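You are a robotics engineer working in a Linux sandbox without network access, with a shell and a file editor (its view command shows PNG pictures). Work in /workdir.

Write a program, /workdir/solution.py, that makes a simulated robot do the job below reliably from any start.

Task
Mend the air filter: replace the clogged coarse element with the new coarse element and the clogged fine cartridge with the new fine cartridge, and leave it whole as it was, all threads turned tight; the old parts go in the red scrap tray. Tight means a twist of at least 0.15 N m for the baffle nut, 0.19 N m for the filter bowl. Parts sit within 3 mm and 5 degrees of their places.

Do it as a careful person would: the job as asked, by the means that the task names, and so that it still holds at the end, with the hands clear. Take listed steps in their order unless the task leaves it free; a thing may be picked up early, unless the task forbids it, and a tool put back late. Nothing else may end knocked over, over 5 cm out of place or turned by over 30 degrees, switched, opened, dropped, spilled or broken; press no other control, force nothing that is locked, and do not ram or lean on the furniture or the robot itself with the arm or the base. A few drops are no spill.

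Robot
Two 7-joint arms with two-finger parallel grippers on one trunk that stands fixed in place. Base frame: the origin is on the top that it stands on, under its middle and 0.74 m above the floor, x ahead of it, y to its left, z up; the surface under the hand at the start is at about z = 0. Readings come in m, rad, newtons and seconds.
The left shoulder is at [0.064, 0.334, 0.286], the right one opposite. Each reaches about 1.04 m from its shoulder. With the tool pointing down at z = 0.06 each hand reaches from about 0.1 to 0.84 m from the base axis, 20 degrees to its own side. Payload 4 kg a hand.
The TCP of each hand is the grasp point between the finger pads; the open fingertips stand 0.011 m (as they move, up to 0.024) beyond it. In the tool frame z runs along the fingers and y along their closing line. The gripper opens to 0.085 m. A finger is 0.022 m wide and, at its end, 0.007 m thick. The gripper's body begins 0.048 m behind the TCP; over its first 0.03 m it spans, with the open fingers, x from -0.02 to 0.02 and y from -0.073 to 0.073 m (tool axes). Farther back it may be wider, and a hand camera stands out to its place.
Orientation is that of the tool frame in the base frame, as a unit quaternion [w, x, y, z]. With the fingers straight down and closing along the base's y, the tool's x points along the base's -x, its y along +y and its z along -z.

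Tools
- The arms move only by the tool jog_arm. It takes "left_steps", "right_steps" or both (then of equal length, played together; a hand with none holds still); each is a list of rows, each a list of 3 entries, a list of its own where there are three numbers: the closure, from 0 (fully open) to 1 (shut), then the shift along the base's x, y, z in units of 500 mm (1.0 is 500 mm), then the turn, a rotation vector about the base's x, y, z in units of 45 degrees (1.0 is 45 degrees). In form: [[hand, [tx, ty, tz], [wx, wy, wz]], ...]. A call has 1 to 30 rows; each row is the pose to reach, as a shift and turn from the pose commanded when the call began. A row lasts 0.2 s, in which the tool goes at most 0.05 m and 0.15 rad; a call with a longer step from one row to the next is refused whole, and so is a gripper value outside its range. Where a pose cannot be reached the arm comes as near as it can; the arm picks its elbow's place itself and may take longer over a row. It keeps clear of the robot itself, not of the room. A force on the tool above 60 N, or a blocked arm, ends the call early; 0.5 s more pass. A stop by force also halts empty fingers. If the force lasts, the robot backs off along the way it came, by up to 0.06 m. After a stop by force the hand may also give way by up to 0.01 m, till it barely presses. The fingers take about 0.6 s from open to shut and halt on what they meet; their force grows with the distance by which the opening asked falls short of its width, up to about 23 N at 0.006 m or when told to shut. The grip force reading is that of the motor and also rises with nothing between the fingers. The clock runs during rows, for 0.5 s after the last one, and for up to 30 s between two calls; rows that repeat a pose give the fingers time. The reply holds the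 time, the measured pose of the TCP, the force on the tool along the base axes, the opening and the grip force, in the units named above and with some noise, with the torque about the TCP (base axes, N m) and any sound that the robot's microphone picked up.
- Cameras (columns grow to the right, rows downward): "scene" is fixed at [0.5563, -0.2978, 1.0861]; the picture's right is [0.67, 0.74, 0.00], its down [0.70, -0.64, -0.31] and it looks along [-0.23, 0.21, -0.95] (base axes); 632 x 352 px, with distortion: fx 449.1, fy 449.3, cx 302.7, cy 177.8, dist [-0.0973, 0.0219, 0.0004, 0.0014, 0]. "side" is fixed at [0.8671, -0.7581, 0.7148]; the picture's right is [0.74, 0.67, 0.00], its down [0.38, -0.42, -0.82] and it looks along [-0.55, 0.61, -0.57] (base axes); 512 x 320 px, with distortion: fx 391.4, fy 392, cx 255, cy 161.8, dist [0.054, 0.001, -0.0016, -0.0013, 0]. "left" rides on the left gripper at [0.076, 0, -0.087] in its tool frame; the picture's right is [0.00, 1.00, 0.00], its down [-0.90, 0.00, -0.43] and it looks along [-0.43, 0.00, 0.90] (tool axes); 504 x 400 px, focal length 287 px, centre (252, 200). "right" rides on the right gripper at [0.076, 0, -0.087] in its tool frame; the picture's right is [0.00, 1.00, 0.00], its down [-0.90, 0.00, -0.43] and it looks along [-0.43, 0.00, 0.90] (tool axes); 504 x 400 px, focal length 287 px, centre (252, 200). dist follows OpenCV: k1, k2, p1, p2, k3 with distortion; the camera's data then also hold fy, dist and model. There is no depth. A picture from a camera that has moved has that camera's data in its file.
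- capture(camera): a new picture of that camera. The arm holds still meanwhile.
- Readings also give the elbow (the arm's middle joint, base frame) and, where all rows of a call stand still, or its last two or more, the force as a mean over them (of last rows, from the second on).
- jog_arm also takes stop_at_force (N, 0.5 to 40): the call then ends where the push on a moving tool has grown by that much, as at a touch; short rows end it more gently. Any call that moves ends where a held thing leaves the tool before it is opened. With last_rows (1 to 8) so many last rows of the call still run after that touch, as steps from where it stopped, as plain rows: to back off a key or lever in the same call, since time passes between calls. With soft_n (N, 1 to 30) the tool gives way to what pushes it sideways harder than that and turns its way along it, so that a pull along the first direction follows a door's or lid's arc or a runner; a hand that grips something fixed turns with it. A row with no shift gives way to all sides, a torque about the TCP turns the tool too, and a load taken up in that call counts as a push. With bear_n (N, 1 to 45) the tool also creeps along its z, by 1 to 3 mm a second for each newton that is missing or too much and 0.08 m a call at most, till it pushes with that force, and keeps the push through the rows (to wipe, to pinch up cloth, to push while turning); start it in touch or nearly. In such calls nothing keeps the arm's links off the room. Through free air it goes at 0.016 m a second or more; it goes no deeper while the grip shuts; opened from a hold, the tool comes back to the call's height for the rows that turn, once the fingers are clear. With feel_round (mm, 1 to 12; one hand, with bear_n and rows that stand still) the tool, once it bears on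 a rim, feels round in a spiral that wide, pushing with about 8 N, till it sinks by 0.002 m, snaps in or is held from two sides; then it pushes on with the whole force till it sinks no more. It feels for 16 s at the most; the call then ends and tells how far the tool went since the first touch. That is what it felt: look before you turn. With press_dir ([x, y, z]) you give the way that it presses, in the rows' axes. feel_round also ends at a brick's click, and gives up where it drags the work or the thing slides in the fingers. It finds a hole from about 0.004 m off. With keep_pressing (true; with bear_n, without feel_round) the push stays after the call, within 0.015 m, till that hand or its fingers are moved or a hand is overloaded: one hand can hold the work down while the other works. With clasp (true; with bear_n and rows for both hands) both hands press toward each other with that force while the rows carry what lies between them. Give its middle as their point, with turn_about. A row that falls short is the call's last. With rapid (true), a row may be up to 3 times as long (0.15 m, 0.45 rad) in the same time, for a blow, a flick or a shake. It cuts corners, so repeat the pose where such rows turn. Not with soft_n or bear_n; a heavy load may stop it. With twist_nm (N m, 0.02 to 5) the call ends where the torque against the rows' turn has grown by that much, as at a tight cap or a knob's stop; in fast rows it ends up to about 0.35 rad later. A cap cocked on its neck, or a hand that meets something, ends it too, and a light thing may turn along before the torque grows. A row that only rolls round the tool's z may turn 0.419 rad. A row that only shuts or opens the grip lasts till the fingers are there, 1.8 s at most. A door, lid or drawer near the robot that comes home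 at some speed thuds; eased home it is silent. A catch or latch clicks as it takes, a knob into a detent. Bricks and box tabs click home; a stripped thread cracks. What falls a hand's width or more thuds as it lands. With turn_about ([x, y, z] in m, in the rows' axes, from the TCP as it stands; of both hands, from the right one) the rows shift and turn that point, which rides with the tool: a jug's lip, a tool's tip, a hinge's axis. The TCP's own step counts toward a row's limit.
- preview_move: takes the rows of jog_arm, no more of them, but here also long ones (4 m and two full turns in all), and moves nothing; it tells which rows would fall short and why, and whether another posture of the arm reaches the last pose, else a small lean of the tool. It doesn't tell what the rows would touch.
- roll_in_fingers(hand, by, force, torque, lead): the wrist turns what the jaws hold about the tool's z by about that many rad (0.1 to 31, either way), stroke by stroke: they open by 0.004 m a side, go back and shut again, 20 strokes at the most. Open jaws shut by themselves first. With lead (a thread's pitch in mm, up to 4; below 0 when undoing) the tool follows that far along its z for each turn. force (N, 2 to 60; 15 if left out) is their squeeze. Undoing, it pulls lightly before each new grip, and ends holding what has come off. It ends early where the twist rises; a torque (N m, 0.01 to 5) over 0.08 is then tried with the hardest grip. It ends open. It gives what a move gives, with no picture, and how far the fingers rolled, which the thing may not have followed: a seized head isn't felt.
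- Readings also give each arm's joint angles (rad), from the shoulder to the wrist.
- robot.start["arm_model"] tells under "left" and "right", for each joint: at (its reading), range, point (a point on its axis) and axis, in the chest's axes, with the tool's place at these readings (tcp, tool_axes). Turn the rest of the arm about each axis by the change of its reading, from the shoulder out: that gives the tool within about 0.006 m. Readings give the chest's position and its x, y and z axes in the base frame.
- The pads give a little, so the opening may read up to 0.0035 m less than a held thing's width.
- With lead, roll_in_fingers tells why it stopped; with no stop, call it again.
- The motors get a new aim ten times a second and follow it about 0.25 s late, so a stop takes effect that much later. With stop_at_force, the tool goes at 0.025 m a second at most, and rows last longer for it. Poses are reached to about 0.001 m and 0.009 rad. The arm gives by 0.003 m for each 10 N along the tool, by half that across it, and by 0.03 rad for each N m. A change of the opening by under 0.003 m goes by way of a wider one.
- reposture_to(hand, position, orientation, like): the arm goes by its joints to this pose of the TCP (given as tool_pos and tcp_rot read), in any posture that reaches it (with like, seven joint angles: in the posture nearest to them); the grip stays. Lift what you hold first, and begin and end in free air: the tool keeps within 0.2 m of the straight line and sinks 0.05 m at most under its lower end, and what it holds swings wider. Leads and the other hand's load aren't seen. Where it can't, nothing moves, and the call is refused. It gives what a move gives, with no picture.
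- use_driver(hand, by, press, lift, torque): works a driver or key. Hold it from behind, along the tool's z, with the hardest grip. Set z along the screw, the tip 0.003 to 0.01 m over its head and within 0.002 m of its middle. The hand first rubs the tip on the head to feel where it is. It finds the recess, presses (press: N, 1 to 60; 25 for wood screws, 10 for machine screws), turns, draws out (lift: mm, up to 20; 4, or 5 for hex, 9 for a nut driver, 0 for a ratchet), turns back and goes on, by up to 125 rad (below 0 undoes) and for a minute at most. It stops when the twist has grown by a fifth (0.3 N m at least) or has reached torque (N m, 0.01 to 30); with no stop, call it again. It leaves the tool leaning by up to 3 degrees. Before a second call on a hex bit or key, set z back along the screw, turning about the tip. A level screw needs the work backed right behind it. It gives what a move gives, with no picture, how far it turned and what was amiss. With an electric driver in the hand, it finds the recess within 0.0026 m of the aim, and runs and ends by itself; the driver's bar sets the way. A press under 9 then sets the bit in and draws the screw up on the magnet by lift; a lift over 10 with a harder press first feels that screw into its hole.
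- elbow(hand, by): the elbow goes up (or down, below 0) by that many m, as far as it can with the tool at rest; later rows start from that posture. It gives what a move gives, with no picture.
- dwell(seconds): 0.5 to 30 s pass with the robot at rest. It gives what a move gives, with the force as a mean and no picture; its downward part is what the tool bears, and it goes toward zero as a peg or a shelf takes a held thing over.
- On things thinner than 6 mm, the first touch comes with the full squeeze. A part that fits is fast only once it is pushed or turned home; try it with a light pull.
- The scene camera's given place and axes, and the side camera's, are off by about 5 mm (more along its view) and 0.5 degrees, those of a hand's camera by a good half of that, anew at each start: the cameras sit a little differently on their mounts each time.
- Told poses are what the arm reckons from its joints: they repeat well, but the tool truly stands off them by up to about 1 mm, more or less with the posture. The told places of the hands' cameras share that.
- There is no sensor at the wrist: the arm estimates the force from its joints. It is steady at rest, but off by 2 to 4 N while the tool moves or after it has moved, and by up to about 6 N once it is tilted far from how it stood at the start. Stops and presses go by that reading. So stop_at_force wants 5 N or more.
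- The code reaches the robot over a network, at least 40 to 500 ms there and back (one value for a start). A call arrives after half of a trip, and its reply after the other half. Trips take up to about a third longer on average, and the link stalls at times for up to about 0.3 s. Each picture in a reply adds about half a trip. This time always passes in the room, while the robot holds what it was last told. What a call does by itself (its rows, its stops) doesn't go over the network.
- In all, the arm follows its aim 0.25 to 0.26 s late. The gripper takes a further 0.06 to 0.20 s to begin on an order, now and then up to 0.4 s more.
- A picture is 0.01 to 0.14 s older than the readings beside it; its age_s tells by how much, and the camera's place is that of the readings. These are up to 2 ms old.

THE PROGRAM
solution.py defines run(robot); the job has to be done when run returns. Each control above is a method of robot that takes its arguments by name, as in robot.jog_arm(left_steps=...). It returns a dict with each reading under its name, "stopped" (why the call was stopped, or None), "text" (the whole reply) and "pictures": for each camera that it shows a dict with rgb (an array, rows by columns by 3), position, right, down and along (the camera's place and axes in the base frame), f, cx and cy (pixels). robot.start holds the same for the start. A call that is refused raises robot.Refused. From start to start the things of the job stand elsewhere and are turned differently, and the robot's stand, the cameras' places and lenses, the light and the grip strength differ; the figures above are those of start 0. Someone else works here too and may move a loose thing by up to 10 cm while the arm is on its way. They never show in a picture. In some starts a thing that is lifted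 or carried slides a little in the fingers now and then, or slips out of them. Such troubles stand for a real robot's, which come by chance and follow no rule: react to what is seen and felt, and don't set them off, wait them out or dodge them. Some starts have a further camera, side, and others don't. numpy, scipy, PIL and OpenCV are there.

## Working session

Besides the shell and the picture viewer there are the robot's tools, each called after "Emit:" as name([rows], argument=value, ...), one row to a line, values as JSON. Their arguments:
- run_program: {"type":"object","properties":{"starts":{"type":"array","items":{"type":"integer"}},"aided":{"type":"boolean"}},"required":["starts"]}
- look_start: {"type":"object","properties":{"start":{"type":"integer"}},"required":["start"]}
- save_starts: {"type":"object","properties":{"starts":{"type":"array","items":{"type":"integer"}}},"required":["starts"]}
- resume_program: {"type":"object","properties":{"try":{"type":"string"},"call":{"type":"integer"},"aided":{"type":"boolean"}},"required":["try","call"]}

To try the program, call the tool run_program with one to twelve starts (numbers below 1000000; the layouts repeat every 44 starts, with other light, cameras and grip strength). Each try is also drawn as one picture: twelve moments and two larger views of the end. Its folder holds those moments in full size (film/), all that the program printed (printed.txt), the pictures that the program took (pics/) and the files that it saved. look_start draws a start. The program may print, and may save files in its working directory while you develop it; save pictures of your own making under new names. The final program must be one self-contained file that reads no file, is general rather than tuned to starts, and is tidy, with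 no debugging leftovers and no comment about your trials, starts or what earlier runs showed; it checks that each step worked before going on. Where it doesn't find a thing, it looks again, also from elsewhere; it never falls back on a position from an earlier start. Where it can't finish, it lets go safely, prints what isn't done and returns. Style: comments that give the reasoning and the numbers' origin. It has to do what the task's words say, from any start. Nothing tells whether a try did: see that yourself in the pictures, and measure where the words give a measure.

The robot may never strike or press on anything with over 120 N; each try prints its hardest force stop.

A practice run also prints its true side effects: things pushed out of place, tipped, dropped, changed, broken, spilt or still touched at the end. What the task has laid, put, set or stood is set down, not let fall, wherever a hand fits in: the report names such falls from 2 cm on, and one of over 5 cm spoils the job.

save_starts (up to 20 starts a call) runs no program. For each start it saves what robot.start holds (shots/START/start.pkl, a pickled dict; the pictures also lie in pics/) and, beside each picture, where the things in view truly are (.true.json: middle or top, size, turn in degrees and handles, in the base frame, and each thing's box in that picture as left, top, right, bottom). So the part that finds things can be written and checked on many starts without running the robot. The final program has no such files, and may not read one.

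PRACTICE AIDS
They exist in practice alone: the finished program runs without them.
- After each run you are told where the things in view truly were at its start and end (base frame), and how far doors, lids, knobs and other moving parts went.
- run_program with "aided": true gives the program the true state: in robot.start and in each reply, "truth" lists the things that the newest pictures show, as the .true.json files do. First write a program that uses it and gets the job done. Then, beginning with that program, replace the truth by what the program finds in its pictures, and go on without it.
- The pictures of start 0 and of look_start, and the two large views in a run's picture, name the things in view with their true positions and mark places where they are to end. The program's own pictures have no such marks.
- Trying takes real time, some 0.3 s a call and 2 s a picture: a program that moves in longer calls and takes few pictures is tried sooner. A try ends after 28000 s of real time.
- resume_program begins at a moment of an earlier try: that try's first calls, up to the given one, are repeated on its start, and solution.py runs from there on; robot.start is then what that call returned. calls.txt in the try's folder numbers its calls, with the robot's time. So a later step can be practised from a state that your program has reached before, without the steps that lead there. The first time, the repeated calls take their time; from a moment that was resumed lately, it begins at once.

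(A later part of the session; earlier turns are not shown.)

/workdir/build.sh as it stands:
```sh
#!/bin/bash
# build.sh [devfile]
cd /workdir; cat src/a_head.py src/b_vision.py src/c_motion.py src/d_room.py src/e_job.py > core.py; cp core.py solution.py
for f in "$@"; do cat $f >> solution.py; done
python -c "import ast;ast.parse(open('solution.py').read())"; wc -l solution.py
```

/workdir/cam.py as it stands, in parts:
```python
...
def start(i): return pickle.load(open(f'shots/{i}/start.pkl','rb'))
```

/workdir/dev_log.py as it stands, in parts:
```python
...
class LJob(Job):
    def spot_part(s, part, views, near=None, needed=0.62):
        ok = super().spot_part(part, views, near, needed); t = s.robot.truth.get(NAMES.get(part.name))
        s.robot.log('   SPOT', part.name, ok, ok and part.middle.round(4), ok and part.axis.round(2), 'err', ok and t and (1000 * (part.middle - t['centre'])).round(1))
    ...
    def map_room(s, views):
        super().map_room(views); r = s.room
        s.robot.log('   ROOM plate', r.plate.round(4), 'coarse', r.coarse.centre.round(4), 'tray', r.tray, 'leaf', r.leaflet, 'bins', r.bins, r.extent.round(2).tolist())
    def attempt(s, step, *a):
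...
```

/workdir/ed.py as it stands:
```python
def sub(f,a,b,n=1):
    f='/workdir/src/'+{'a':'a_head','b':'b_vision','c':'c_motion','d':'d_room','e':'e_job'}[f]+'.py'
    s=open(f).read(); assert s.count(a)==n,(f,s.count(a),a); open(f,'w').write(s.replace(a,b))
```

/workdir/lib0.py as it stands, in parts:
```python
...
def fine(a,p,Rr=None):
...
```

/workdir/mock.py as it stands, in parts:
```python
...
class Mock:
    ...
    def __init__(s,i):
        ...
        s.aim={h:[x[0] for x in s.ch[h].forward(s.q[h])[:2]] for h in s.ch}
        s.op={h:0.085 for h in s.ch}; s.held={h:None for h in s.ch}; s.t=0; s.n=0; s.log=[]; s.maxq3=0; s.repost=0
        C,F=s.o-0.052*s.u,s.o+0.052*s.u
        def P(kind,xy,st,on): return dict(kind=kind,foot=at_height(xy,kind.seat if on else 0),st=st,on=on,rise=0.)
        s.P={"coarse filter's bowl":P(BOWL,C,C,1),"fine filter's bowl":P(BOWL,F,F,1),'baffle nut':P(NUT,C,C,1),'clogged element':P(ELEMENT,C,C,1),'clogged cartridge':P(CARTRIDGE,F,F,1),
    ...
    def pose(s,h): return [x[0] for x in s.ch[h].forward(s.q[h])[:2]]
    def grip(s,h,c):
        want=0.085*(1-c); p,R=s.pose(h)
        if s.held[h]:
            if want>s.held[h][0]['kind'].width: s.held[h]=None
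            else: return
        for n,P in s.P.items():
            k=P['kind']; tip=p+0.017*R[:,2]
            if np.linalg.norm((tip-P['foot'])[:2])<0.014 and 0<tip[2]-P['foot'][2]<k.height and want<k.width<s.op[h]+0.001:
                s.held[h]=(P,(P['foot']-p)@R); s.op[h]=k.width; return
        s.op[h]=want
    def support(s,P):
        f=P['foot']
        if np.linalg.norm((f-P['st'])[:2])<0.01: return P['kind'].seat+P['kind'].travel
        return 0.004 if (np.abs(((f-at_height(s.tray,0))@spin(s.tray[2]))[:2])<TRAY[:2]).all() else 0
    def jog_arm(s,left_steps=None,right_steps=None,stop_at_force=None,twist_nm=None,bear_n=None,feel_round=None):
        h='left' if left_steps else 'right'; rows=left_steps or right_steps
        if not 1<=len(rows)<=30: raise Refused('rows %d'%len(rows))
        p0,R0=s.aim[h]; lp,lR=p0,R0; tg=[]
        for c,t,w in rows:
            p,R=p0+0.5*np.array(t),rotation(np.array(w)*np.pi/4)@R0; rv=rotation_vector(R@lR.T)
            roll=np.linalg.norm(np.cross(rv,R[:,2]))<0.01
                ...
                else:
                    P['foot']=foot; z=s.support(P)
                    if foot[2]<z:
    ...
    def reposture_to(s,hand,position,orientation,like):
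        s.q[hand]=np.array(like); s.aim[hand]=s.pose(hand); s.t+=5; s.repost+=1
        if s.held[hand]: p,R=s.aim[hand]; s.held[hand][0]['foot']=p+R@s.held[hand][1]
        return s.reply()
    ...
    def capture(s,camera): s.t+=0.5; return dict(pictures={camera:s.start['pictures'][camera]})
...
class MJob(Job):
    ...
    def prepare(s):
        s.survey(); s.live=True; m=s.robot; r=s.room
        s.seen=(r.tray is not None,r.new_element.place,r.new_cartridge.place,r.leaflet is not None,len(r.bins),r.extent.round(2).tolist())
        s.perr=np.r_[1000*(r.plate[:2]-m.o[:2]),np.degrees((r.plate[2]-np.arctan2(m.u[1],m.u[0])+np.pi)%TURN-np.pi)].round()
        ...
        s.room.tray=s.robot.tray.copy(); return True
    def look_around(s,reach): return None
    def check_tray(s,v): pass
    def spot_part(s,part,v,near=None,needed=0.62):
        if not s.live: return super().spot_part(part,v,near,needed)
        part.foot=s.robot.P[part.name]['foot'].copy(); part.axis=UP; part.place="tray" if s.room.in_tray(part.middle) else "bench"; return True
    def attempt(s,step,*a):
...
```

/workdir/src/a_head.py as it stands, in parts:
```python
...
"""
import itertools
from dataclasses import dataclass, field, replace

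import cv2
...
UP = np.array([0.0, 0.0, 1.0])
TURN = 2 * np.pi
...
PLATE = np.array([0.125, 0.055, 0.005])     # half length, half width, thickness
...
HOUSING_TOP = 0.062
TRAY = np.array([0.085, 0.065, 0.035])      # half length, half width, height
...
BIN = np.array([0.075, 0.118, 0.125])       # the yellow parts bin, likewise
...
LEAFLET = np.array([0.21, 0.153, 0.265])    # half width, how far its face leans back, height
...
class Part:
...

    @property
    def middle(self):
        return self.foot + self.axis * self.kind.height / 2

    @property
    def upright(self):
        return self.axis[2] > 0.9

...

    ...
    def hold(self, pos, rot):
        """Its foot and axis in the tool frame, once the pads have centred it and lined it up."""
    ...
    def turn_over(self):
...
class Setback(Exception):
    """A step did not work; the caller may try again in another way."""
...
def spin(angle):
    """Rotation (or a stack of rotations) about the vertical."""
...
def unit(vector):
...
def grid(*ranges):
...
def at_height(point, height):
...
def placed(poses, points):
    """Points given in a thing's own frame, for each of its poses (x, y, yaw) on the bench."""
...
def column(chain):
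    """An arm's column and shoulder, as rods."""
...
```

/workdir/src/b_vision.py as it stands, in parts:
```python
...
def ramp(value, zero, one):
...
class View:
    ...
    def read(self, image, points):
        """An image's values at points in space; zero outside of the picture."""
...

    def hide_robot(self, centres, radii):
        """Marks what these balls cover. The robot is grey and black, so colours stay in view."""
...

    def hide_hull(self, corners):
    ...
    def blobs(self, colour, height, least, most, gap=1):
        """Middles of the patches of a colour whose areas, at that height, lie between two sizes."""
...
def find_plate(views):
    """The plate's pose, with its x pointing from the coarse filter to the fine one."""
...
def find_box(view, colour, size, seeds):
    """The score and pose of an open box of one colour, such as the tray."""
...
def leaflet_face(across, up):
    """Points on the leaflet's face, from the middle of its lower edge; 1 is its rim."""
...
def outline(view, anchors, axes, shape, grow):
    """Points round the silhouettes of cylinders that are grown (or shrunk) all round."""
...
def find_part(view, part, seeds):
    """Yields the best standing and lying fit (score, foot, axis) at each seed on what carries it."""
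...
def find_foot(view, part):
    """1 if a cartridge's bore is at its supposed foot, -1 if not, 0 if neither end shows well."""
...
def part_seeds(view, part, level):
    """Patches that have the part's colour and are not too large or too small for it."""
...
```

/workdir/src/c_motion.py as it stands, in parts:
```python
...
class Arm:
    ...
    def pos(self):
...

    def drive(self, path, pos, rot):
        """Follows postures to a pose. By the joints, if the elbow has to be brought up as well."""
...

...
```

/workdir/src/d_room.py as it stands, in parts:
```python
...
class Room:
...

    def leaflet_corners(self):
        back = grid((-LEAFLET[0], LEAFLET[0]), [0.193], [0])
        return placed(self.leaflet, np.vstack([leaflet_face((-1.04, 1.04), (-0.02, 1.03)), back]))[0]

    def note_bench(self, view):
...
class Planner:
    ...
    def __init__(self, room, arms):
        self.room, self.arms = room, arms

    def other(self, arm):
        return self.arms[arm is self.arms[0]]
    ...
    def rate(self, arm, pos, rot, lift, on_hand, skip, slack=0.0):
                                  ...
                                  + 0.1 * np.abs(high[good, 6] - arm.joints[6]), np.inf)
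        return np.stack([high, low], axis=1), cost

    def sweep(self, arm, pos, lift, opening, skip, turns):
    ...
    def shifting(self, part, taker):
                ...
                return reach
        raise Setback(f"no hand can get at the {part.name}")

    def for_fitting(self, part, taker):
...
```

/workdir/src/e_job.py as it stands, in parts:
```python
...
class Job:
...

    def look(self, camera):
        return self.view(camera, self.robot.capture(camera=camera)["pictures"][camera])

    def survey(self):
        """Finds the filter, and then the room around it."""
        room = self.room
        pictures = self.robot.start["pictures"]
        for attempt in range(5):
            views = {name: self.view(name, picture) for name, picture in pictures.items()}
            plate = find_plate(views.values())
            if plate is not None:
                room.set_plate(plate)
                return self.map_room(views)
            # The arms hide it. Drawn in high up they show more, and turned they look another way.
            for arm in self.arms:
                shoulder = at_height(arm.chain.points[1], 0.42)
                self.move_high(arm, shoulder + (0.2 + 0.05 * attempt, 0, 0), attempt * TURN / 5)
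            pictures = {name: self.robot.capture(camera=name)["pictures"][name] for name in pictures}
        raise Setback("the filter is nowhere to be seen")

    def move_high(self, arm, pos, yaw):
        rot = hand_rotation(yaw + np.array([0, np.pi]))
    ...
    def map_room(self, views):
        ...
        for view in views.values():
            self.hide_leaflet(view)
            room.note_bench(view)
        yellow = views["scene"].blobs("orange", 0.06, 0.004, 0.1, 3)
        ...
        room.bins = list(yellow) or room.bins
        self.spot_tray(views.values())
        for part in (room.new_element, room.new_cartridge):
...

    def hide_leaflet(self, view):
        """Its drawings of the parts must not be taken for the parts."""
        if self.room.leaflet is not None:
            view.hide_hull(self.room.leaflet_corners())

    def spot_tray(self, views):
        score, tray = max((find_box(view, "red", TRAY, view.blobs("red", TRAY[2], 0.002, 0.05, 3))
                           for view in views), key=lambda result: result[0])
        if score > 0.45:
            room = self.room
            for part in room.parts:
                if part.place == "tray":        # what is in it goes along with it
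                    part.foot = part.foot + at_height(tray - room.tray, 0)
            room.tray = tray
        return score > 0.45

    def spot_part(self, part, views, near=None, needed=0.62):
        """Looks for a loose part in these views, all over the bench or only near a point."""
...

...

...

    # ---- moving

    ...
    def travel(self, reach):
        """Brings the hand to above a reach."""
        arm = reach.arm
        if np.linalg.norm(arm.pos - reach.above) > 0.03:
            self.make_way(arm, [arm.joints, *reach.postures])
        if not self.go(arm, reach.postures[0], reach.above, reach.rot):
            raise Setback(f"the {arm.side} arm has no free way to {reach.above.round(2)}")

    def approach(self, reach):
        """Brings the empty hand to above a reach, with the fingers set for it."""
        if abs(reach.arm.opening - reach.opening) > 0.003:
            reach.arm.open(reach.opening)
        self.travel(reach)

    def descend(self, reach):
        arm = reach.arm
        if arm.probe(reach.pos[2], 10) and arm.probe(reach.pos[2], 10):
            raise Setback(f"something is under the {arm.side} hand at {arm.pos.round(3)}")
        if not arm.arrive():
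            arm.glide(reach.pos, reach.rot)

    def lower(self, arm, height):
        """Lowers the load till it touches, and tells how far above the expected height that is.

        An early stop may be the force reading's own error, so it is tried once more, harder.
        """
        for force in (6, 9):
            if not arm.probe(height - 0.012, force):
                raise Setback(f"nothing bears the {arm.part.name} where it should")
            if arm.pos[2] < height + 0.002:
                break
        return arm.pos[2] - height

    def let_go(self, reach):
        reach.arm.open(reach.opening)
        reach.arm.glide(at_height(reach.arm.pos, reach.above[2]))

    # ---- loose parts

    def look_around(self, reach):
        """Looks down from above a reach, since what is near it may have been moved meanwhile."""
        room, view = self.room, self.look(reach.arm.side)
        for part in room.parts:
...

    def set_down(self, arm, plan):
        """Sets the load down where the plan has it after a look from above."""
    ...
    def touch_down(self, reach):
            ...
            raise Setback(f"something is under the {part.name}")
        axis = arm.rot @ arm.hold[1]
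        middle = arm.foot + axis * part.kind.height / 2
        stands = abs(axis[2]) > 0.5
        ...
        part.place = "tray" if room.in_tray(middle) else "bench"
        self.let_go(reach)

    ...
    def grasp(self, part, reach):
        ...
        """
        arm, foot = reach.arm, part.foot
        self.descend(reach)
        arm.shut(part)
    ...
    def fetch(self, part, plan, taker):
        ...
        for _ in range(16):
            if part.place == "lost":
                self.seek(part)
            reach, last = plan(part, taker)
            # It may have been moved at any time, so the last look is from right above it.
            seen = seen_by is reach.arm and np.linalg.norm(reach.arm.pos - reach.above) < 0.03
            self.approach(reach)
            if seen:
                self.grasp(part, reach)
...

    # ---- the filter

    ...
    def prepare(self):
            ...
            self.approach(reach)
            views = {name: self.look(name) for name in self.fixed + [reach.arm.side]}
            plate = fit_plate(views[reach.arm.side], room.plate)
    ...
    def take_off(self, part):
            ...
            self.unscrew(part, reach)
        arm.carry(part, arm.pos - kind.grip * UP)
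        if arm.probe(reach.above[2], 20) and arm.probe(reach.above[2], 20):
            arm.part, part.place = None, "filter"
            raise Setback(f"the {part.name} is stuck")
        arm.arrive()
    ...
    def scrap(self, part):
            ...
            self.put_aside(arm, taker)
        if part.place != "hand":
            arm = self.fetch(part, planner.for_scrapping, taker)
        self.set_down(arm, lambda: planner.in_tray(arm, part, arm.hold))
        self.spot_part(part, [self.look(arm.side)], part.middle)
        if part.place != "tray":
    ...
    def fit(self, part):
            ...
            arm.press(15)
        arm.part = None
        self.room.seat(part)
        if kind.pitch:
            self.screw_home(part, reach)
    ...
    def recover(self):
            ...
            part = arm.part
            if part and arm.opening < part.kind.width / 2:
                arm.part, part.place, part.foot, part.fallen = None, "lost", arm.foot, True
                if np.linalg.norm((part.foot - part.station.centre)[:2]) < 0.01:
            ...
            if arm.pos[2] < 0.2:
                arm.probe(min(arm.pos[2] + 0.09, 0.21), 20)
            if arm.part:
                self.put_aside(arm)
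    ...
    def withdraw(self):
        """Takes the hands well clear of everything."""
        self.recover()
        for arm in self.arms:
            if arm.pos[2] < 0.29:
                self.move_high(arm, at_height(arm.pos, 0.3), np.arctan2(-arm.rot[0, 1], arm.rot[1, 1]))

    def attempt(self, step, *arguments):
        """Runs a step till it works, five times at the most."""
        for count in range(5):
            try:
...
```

```bash
cd /workdir && python3 - <<'EOF'
from ed import sub
s=open('src/e_job.py').read()
def between(a,b,new):
    global s
    i=s.index(a); j=s.index(b,i); s=s[:i]+new+s[j:]
between('    def look(self, camera):','    def survey(self):','''    def capture(self, camera):
        return self.view(camera, self.robot.capture(camera=camera)["pictures"][camera])

    def look(self, camera):
        view = self.capture(camera)
        self.room.hide_leaflet(view)
        self.room.note_bin(view)
        return view

''')
between('        pictures = self.robot.start["pictures"]\n        for attempt','        raise Setback("the filter is nowhere','''        views = {name: self.view(name, picture)
                 for name, picture in self.robot.start["pictures"].items()}
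        for count in range(5):
            plate = find_plate(views.values())
            if plate is not None:
                room.set_plate(plate)
                return self.map_room(views)
            # The arms hide it. Drawn in high up they show more, and turned they look another way.
            for arm in self.arms:
                shoulder = at_height(arm.chain.points[1], 0.42)
                self.move_high(arm, shoulder + (0.2 + 0.05 * count, 0, 0), count * TURN / 5)
            views = {name: self.capture(name) for name in views}
''')
between('            self.hide_leaflet(view)\n            room.note_bench','        self.spot_tray(views.values())','''            room.hide_leaflet(view)
            room.note_bench(view)
        for view in views.values():
            room.note_bin(view)
''')
between('    def hide_leaflet(self, view):','    def spot_tray(','')
between('    def spot_part(','    # ---- moving','''    def fits(self, part, view, near):
        """Yields scored poses (score, foot, axis) that a loose part may have in this view."""
        room, kind, shown = self.room, part.kind, view.open.copy()
        for other in room.parts:
            if (other is not part and other.place in ("filter", "bench", "tray")
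                    and set(other.colours) & set(part.colours)):
                balls = part_balls(other.kind, other.foot, other.axis)[:, :3]
                view.hide_hull(balls + 0.4 * (balls - other.middle))
        seeds = [seed for level in (0.0, HOUSING_TOP) for seed in part_seeds(view, part, level)
                 if abs(room.floor(seed) - level) < 0.01 and room.on_bench(seed)]
        if near:
            seeds = [part.anchor] + [seed for seed in seeds
                                     if 0.012 < np.linalg.norm((seed - part.anchor)[:2]) < 0.14]
        fits = list(find_part(view, part, [at_height(seed, room.floor(seed)) for seed in seeds]))
        view.open = shown
        fixtures = room.filter_body() + [rod(*item) for arm in self.arms for item in column(arm.chain)]
        for score, foot, axis in fits:
            fit = replace(part, foot=foot, axis=axis)
            if gaps(fixtures, fit.middle, 0) < min(kind.radius, kind.height / 2) - 0.008:
                continue
            # From some sides a standing and a lying part look alike; then it stays as it was.
            score -= 0.06 * (fit.lying != part.lying and not part.fallen)
            score -= 0.2 * sum(np.linalg.norm(fit.middle - miss) < 0.03 for miss in part.misses)
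            if part.foot is not None:   # less evidence will do where it is expected
                moved = np.linalg.norm((fit.anchor - part.anchor)[:2])
                score += near * ramp(moved, 0.045, 0.025) - 0.08 * moved
            yield score, foot, axis

    def spot_part(self, part, views, near=0.0):
        """Looks for a loose part all over the bench, or with that much trust near its last place."""
        fits = [(*fit, view) for view in views for fit in self.fits(part, view, near)]
        score, foot, axis, view = max(fits, key=lambda fit: fit[0], default=(0, None, None, None))
        if score < 0.6:
            return False
        same = axis @ part.axis
        part.foot, part.axis = foot, axis
        if part is self.room.new_cartridge:
            sense = find_foot(view, part)
            part.sure = bool(sense or (part.sure and abs(same) > 0.8 and part.place != "lost"))
            if (sense or same) < 0:
                part.turn_over()
        part.place = "tray" if self.room.in_tray(part.middle) else "bench"
        return True

    def confirm(self, part, view):
        """Whether a close view shows the part about where it should be. If not, it is lost."""
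        if not self.spot_part(part, [view], near=0.18):
            part.misses.append(part.middle)
            part.place = "lost"
        return part.place != "lost"

    def inspect(self, part):
        """Goes for a close look at a part, and for another if its ends could not be told apart."""
        for _ in range(3):
            arm = self.visit(self.planner.close_views(part))
            if arm and not self.confirm(part, self.look(arm.side)):
                return False
            if part.sure or not arm:
                break
        part.sure = True        # a wrong guess will show once it stands
        return True

    def tour(self, around):
        """Yields ever new views: first from where the cameras are, then of what is still unseen."""
        room, cells = self.room, self.room.cells
        interest = room.on_bench(cells) / (1 + (np.linalg.norm((cells - around)[:, :2], axis=1) / 0.2) ** 2)
        interest[gaps(self.planner.solids(self.arms[0]), cells + 0.075 * UP, 0) < 0] *= 0.1
        arm, from_afar = min(self.arms, key=lambda arm: np.linalg.norm(arm.pos - around)), 0.0
        for count in range(12):
            for camera in ([arm.side] if arm else []) + (self.fixed if count % 2 == 0 else []):
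                view = self.look(camera)
                yield view
                seen = view.read(view.colours["bench"] * view.open, cells)
                if camera in self.fixed:
                    from_afar = np.maximum(from_afar, seen)
                else:
                    interest *= 1 - 0.7 * seen
            arm = self.visit(self.planner.viewpoints(interest * (1 - 0.7 * from_afar)))
            if arm:
                interest[in_field(arm.pos[None], arm.rot[None], cells)[0]] *= 0.4

    def seek(self, part):
        """Searches the bench for a part. What seems to be it from afar is checked from close by."""
        last = replace(part)
        for view in self.tour(self.room.coarse.centre if part.foot is None else part.foot):
            while self.spot_part(part, [view]):
                if self.inspect(part):
                    return
                part.foot, part.axis = last.foot, last.axis
        part.misses.clear()
        raise Setback(f"the {part.name} is nowhere to be seen")

    def seek_tray(self):
        room = self.room
        if not any(self.spot_tray([view]) for view in self.tour(room.fine.centre)):
            raise Setback("the scrap tray is nowhere to be seen")

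''')
between('        if not self.go(arm, reach.postures[0], reach.above','    def approach(','''        self.planner.failed.append(reach)       # till it is proved otherwise
        if not self.go(arm, reach.postures[0], reach.above, reach.rot):
            raise Setback(f"the {arm.side} arm has no free way to {reach.above.round(2)}")
        self.planner.failed.pop()

    def visit(self, reaches):
        """Goes to one of the first of these reaches, and tells with which arm."""
        for reach in reaches[:20:4]:
            with suppress(Setback):
                self.travel(reach)
                return reach.arm
        return None

''')
s=s.replace('''            raise Setback(f"something is under the {arm.side} hand''','''            self.planner.failed.append(reach)
            raise Setback(f"something is under the {arm.side} hand''')
between('    def look_around(self, reach):','    def set_down(','''    def look_around(self, reach, skip=None):
        """Looks down from above a reach, since what is near it may have been moved meanwhile."""
        view = self.look(reach.arm.side)
        for part in self.room.parts:
            if (part is not skip and part.place in ("bench", "tray") and view.shows(part)
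                    and np.linalg.norm((part.foot - reach.pos)[:2]) < 0.2):
                self.spot_part(part, [view], near=0.05)
        return view

''')
between('        axis = arm.rot @ arm.hold[1]\n        middle','        self.let_go(reach)','''        part.foot, part.axis = room.landing(part.kind, arm.foot, arm.rot @ arm.hold[1])
        part.place = "tray" if room.in_tray(part.middle) else "bench"
''')
between('        arm, foot = reach.arm, part.foot\n','    # ---- the filter','''        arm = reach.arm
        self.descend(reach)
        try:
            arm.shut(part)
        except Setback:
            part.misses.append(part.middle)
            raise
        if reach.turn:
            for sense in (1,) if abs(reach.turn) > 1.4 else (1, -1, 1):
                arm.regrip(part, reach.pos, sense * reach.turn)
            part.foot = at_height(arm.pos, part.foot[2])
        arm.carry(part)
        arm.glide(reach.pos + 0.06 * UP)

    def fetch(self, part, plan, taker):
        """Gets a loose part into a hand as the plan wants it, if need be after moving it first."""
        seen_by = None
        for _ in range(20):
            if part.lying and not part.sure:
                self.inspect(part)
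            if part.place == "lost":
                self.seek(part)
            reach, last = plan(part, taker)
            if not reach:
                part.place = "lost"     # it may not be just where it is thought to be
                raise Setback(f"no hand can get at the {part.name}")
            # It may have been moved at any time, so the last look is from right above it.
            seen = seen_by is reach.arm and np.linalg.norm(reach.arm.pos - reach.above) < 0.03
            self.approach(reach)
            if seen:
                self.grasp(part, reach)
                if last:
                    return reach.arm
                self.put_aside(reach.arm, taker)
                seen_by = None
            else:
                view = self.look_around(reach, part)
                there = self.confirm(part, view) if view.shows(part) else self.inspect(part)
                seen_by = reach.arm if there else None
        raise Setback(f"the {part.name} could not be picked up")

''')
s=s.replace('views = {name: self.look(name) for name in self.fixed + [reach.arm.side]}','views = {name: self.capture(name) for name in self.fixed + [reach.arm.side]}')
s=s.replace('''        arm.carry(part, arm.pos - kind.grip * UP)
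''','''        part.foot = arm.pos - kind.grip * UP
        arm.carry(part)
''').replace('''            arm.part, part.place = None, "filter"
''','''            arm.part = None
            self.room.seat(part)
''')
s=s.replace('''        if part.place != "hand":
            arm = self.fetch(part, planner.for_scrapping, taker)
''','''        if part.place == "lost":
            self.seek(part)
        if part.place == "tray" and not planner.any_grasps(part, taker):
            return      # it has fallen in, and the fingers do not fit in beside it
        if part.place != "hand":
            arm = self.fetch(part, planner.for_scrapping, taker)
''').replace("self.spot_part(part, [self.look(arm.side)], part.middle)","self.spot_part(part, [self.look(arm.side)], near=0.18)")
between('            if part and arm.opening < part.kind.width / 2:','                arm.part, part.place, part.foot','''            if arm.lost_load:
''')
s=s.replace('''                arm.probe(min(arm.pos[2] + 0.09, 0.21), 20)
''','''                arm.rise(min(arm.pos[2] + 0.09, 0.21))
''')
between('        self.recover()\n        for arm in self.arms:\n            if arm.pos[2] < 0.29','                self.move_high(arm, at_height(arm.pos, 0.3)','''        with suppress(Setback):
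            self.recover()
        for arm in self.arms:
            if arm.part:    # there is no good place for it, so it goes onto whatever is below
                arm.probe(arm.pos[2] - arm.foot[2], 8)
                arm.open(arm.opening + 0.016)
                arm.rise(arm.pos[2] + 0.09)
            if arm.pos[2] < 0.29:
''')
s=s.replace('five times at the most."""\n        for count in range(5):','eight times at the most."""\n        for count in range(8):')
open('src/e_job.py','w').write(s)
sub('a','import itertools\n','import itertools\nfrom contextlib import suppress\n')
sub('a','''    @property
    def upright(self):''','''    @property
    def anchor(self):
        """The middle of the piece of it that shows best."""
        return self.foot + self.axis * np.mean(self.kind.shape[0][1:])

    @property
    def upright(self):''')
sub('b','''    def hide_robot(''','''    def shows(self, part):
        """Whether most of a part would be in sight, if it were where it is thought to be."""
        rim = outline(self, part.foot[None], part.axis[None], part.kind.shape[:1], 0)
        return self.read(self.open, rim).mean() > 0.75

    def hide_robot(''')
sub('c','''    def drive(self, path''','''    def rise(self, height):
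        """Goes up towards a height, as far as it can."""
        try:
            self.probe(height, 20)
        except Slipped:
            raise
        except Setback:
            pass

    def drive(self, path''')
sub('d','''    def leaflet_corners(self):
        back = grid((-LEAFLET[0], LEAFLET[0]), [0.193], [0])
        return placed(self.leaflet, np.vstack([leaflet_face((-1.04, 1.04), (-0.02, 1.03)), back]))[0]
''','''    def hide_leaflet(self, view):
        """Its drawings of the parts must not be taken for the parts."""
        if self.leaflet is not None:
            corners = [leaflet_face((-1.04, 1.04), (-0.02, 1.03)),
                       grid((-LEAFLET[0], LEAFLET[0]), [0.193], [0])]
            view.hide_hull(placed(self.leaflet, np.vstack(corners))[0])

    def note_bin(self, view):
        """Keeps the best sight of the parts bin. One from afar is never the best there can be."""
        limit = 0.62 if view.position[2] > 0.55 else 1.0
        seeds = view.blobs("orange", 0.06, 0.002, 0.1, 3)
        seeds = seeds[self.on_bench(seeds) & ~self.within(self.plate, PLATE + 0.08, seeds)]
        if self.bin_score < limit:
            score, pose = find_box(view, "orange", BIN, seeds)
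            if score > self.bin_score:
                self.bin, self.bin_score = pose, min(score, limit)
''')
sub('d','''        self.room, self.arms = room, arms
''','''        self.room, self.arms = room, arms
        self.failed = []        # reaches that the hand did not get to, so others are better
''')
sub('d','''        return np.stack([high, low], axis=1), cost
''','''        for reach in self.failed:
            alike = (np.linalg.norm(pos - reach.pos, axis=1) < 0.03) & (
                (rot * reach.rot).sum(axis=(1, 2)) > 1 + 2 * np.cos(0.45))
            cost += 2 * (alike & (reach.arm is arm))
        return np.stack([high, low], axis=1), cost
''')
sub('d','''        raise Setback(f"no hand can get at the {part.name}")
''','''        return None
''')
# mock
m=open('mock.py').read()
m=m.replace("rise=0.)","rise=0.,axis=UP.copy())")
a=m.index('    def grip(s,h,c):'); b=m.index('    def jog_arm(')
m=m[:a]+'''    def grip(s,h,c):
        want=0.085*(1-c); p,R=s.pose(h)
        if s.held[h]:
            if want>s.op[h]:
                P=s.held[h][0]; s.held[h]=None; k=P['kind']; a=P['axis']; mid=P['foot']+a*k.height/2
                if mid[2]<0.06:
                    st=abs(a[2])>0.7; a=np.sign(1 if k.reversible else a[2])*UP if st else unit(at_height(a,0)); z=s.floor(mid)+(k.height/2 if st else k.radius)
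                    s.falls.append(mid[2]-z); P['axis']=a; P['foot']=at_height(mid,z)-a*k.height/2
            else: return
        for n,P in s.P.items():
            k=P['kind']; tip=p+0.017*R[:,2]; d=tip-P['foot']; al=d@P['axis']; w=k.height if abs(P['axis']@R[:,1])>0.7 else k.width
            if np.linalg.norm(d-al*P['axis'])<0.014 and 0<al<k.height+0.004 and want<w<s.op[h]+0.001:
                s.held[h]=(P,(P['foot']-p)@R,P['axis']@R); s.op[h]=w; s.grips+=1; return
        s.op[h]=want
    def floor(s,f): return 0.004 if (np.abs(((f-at_height(s.tray,0))@spin(s.tray[2]))[:2])<TRAY[:2]).all() else 0
    def support(s,P):
        f=P['foot']; k=P['kind']; a=P['axis']
        if np.linalg.norm((f-P['st'])[:2])<0.01: return k.seat+k.travel+max(0,-a[2])*k.height
        return s.floor(f)+max(0,-a[2])*k.height+k.radius*np.sqrt(max(0,1-a[2]**2))
'''+m[b:]
m=m.replace("s.repost=0","s.repost=0; s.falls=[]; s.grips=0").replace("P['foot']=foot; z=s.support(P)","P['foot']=foot; P['axis']=R@H[2]; z=s.support(P)")
m=m.replace("s.held[hand][0]['foot']=p+R@s.held[hand][1]","s.held[hand][0]['foot']=p+R@s.held[hand][1]; s.held[hand][0]['axis']=R@s.held[hand][2]")
m=m.replace("len(r.bins)","round(float(r.bin_score),2)").replace("def look_around(s,reach): return None","def look_around(s,reach,skip=None): return s\n    def shows(s,p): return True\n    def look(s,c): s.robot.t+=0.5; return s.V['scene']")
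m=m.replace("def spot_part(s,part,v,near=None,needed=0.62):","def spot_part(s,part,v,near=0):").replace("super().spot_part(part,v,near,needed)","super().spot_part(part,v,near)")
m=m.replace("part.axis=UP; part.place","part.axis=s.robot.P[part.name]['axis'].copy(); part.sure=True\n        if part.kind.reversible and part.axis[2]<-0.5: part.turn_over()\n        part.place")
open('mock.py','w').write(m)
d=open('dev_log.py').read()
d=d.replace("def spot_part(s, part, views, near=None, needed=0.62):","def spot_part(s, part, views, near=0.0):").replace("super().spot_part(part, views, near, needed)","super().spot_part(part, views, near)").replace("'bins', r.bins,","'bin', r.bin, r.bin_score,")
open('dev_log.py','w').write(d)
EOF
./build.sh; (timeout 560 python3 mock.py 'range(0,44,2)' > mock1.txt 2>&1 &  timeout 560 python3 mock.py 'range(1,44,2)' > mock2.txt 2>&1; wait); cat mock1.txt mock2.txt | grep -v "^Both" | cut -c1-135 | sed "s/np.float64//g"
```

```text
2041 solution.py
== 0 t 828 calls 268 cpu 13 q3 1.15 rep 21 ['right', 'right'] [ 1. 11.  0.] (True, 'bench', 'bench', True, 0.51, [[-0.6, -0.33], [0.6, 
== 2 t 772 calls 249 cpu 11 q3 0.82 rep 13 ['right', 'right'] [3. 1. 0.] (True, 'bench', 'bench', True, 0.65, [[-0.6, -0.32], [0.6, 0.5
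== 4 t 749 calls 237 cpu 9 q3 0.75 rep 14 ['right', 'right'] [ 1. 12. -2.] (True, 'bench', 'bench', True, 0.73, [[-0.61, -0.33], [0.6, 
== 6 t 752 calls 237 cpu 9 q3 0.75 rep 18 ['right', 'right'] [6. 1. 1.] (True, 'bench', 'bench', True, 1.0, [[-0.6, -0.31], [0.59, 0.54
== 8 t 731 calls 233 cpu 10 q3 0.70 rep 13 ['right', 'right'] [6. 7. 1.] (True, 'bench', 'bench', True, 0.74, [[-0.6, -0.32], [0.61, 0.
== 10 t 718 calls 229 cpu 9 q3 0.74 rep 8 ['right', 'right'] [ 9. 19. -1.] (True, 'bench', 'bench', True, 0.67, [[-0.62, -0.32], [0.61,
== 12 t 804 calls 256 cpu 11 q3 1.09 rep 22 ['right', 'right'] [ 1. -6. -0.] (True, 'bench', 'bench', True, 0.62, [[-0.6, -0.31], [0.61
== 14 t 760 calls 244 cpu 12 q3 1.15 rep 12 ['right', 'right'] [-14.  -0.  -1.] (True, 'bench', 'bench', True, 0.36, [[-0.6, -0.32], [0
== 16 t 872 calls 298 cpu 9 q3 0.74 rep 9 ['left', 'left'] [ 1.  4. -1.] (True, 'bench', 'bench', True, 0.62, [[-0.61, -0.31], [0.6, 0.
== 18 t 776 calls 251 cpu 11 q3 0.79 rep 14 ['left', 'left'] [-1. -0.  0.] (True, 'bench', 'bench', True, 0.77, [[-0.6, -0.32], [0.61, 
== 20 t 745 calls 236 cpu 10 q3 1.07 rep 13 ['right', 'right'] [-0. -4. -1.] (True, 'bench', 'bench', True, 0.62, [[-0.6, -0.32], [0.6,
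== 22 t 753 calls 243 cpu 10 q3 1.04 rep 11 ['right', 'right'] [-6. -2.  0.] (True, 'bench', 'bench', True, 0.2, [[-0.59, -0.32], [0.6,
== 24 t 735 calls 234 cpu 8 q3 0.74 rep 14 ['right', 'right'] [16.  8. -0.] (True, 'bench', 'bench', True, 0.91, [[-0.6, -0.32], [0.6, 
== 26 t 802 calls 263 cpu 12 q3 1.15 rep 16 ['right', 'right'] [ 5.  0. -1.] (True, 'bench', 'bench', True, 0.61, [[-0.59, -0.32], [0.6
== 28 t 744 calls 236 cpu 8 q3 0.74 rep 13 ['right', 'right'] [7. 5. 0.] (True, 'bench', 'bench', True, 0.47, [[-0.6, -0.31], [0.59, 0.
== 30 t 793 calls 261 cpu 13 q3 0.77 rep 10 ['left', 'left'] [-1.  5.  0.] (True, 'bench', 'bench', True, 0.72, [[-0.6, -0.32], [0.6, 0
== 32 t 734 calls 236 cpu 10 q3 0.82 rep 13 ['left', 'left'] [-0.  6. -0.] (True, 'bench', 'bench', True, 0.71, [[-0.56, -0.32], [0.6, 
== 34 t 734 calls 232 cpu 14 q3 1.26 rep 14 ['right', 'right'] [-0.  3.  1.] (True, 'bench', 'bench', True, 0.62, [[-0.59, -0.32], [0.5
== 36 t 789 calls 252 cpu 12 q3 0.86 rep 20 ['right', 'right'] [-9. -3. -0.] (True, 'bench', 'bench', True, 0.42, [[-0.59, -0.32], [0.6
== 38 t 754 calls 237 cpu 9 q3 0.86 rep 18 ['right', 'right'] [ 2. -2. -1.] (True, 'bench', 'bench', True, 0.58, [[-0.59, -0.32], [0.6,
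== 40 t 720 calls 227 cpu 9 q3 0.96 rep 5 ['right', 'right'] [ 5. -0. -1.] (True, 'bench', 'bench', True, 1.0, [[-0.63, -0.33], [0.6, 0
== 42 t 760 calls 239 cpu 10 q3 0.81 rep 13 ['right', 'right'] [10.  5.  0.] (True, 'bench', 'bench', True, 0.61, [[-0.6, -0.32], [0.6,
== 1 t 802 calls 266 cpu 13 q3 0.74 rep 14 ['left', 'left'] [ 2.  9. -0.] (True, 'bench', 'bench', True, 0.62, [[-0.6, -0.32], [0.61, 0
== 3 t 787 calls 256 cpu 12 q3 0.74 rep 18 ['left', 'left'] [ 1.  1. -1.] (True, 'bench', 'bench', True, 0.62, [[-0.6, -0.32], [0.6, 0.
== 5 t 783 calls 249 cpu 19 q3 1.19 rep 18 ['right', 'right'] [-1.  1.  0.] (True, 'bench', 'bench', True, 0.51, [[-0.6, -0.32], [0.6, 
== 7 t 763 calls 245 cpu 11 q3 1.06 rep 14 ['right', 'right'] [ 0. -3.  0.] (True, 'bench', 'bench', True, 0.62, [[-0.6, -0.32], [0.6, 
== 9 t 786 calls 252 cpu 11 q3 0.86 rep 20 ['right', 'right'] [ 6. -2. -0.] (True, 'bench', 'bench', True, 0.54, [[-0.59, -0.32], [0.6,
== 11 t 761 calls 246 cpu 10 q3 0.86 rep 14 ['right', 'right'] [ 2. -4. -1.] (True, 'bench', 'bench', True, 0.62, [[-0.6, -0.32], [0.6,
== 13 t 740 calls 232 cpu 10 q3 0.74 rep 8 ['right', 'right'] [ 0. -1. -1.] (True, 'bench', 'bench', True, 0.62, [[-0.6, -0.33], [0.6, 
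== 15 t 774 calls 241 cpu 9 q3 0.75 rep 19 ['right', 'right'] [6. 1. 1.] (True, 'bench', 'bench', True, 1.0, [[-0.6, -0.32], [0.6, 0.53
== 17 t 735 calls 234 cpu 9 q3 1.14 rep 14 ['right', 'right'] [-2. -3. -1.] (True, 'bench', 'bench', True, 0.2, [[-0.59, -0.32], [0.59,
== 19 t 802 calls 263 cpu 14 q3 0.77 rep 14 ['left', 'left'] [ 4. -1. -1.] (True, 'bench', 'bench', True, 0.78, [[-0.6, -0.32], [0.59, 
== 21 t 823 calls 265 cpu 13 q3 1.56 rep 15 ['right', 'right'] [-9. -8. -1.] (True, 'bench', 'bench', True, 0.56, [[-0.6, -0.32], [0.61
== 23 t 780 calls 247 cpu 11 q3 1.12 rep 17 ['right', 'right'] [ 0. -7. -1.] (True, 'bench', 'bench', True, 0.56, [[-0.6, -0.33], [0.6,
== 25 t 812 calls 263 cpu 11 q3 1.22 rep 20 ['right', 'right'] [ 5.  0. -1.] (True, 'bench', 'bench', True, 0.62, [[-0.6, -0.33], [0.6,
== 27 t 737 calls 232 cpu 12 q3 2.22 rep 8 ['right', 'right'] [ 7.  8. -0.] (True, 'bench', 'bench', True, 0.7, [[-0.6, -0.31], [0.59, 
== 29 t 816 calls 268 cpu 13 q3 1.07 rep 15 ['right', 'right'] [-1. -6. -2.] (True, 'bench', 'bench', True, 0.62, [[-0.6, -0.32], [0.6,
== 31 t 756 calls 244 cpu 11 q3 1.05 rep 11 ['right', 'right'] [ 0. -2. -1.] (True, 'bench', 'bench', True, 0.32, [[-0.6, -0.32], [0.59
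== 33 t 775 calls 254 cpu 14 q3 1.19 rep 10 ['right', 'right'] [ 3. -4. -1.] (True, 'bench', 'bench', True, 0.62, [[-0.6, -0.32], [0.6,
== 35 t 787 calls 251 cpu 11 q3 1.24 rep 17 ['right', 'right'] [  0. -15.   1.] (True, 'bench', 'bench', True, 0.62, [[-0.61, -0.32], [
== 37 t 778 calls 248 cpu 11 q3 1.27 rep 13 ['right', 'right'] [5. 9. 0.] (True, 'bench', 'bench', True, 0.61, [[-0.59, -0.32], [0.6, 0
== 39 t 767 calls 246 cpu 12 q3 0.74 rep 10 ['right', 'right'] [ 2.  4. -0.] (True, 'bench', 'bench', True, 0.62, [[-0.6, -0.32], [0.59
== 41 t 749 calls 237 cpu 10 q3 0.90 rep 15 ['left', 'left'] [-6.  4. -1.] (True, 'bench', 'bench', True, 0.62, [[-0.6, -0.32], [0.6, 0
== 43 t 775 calls 246 cpu 10 q3 0.86 rep 20 ['left', 'left'] [  0. -13.   1.] (True, 'bench', 'bench', True, 0.65, [[-0.61, -0.32], [0.
```

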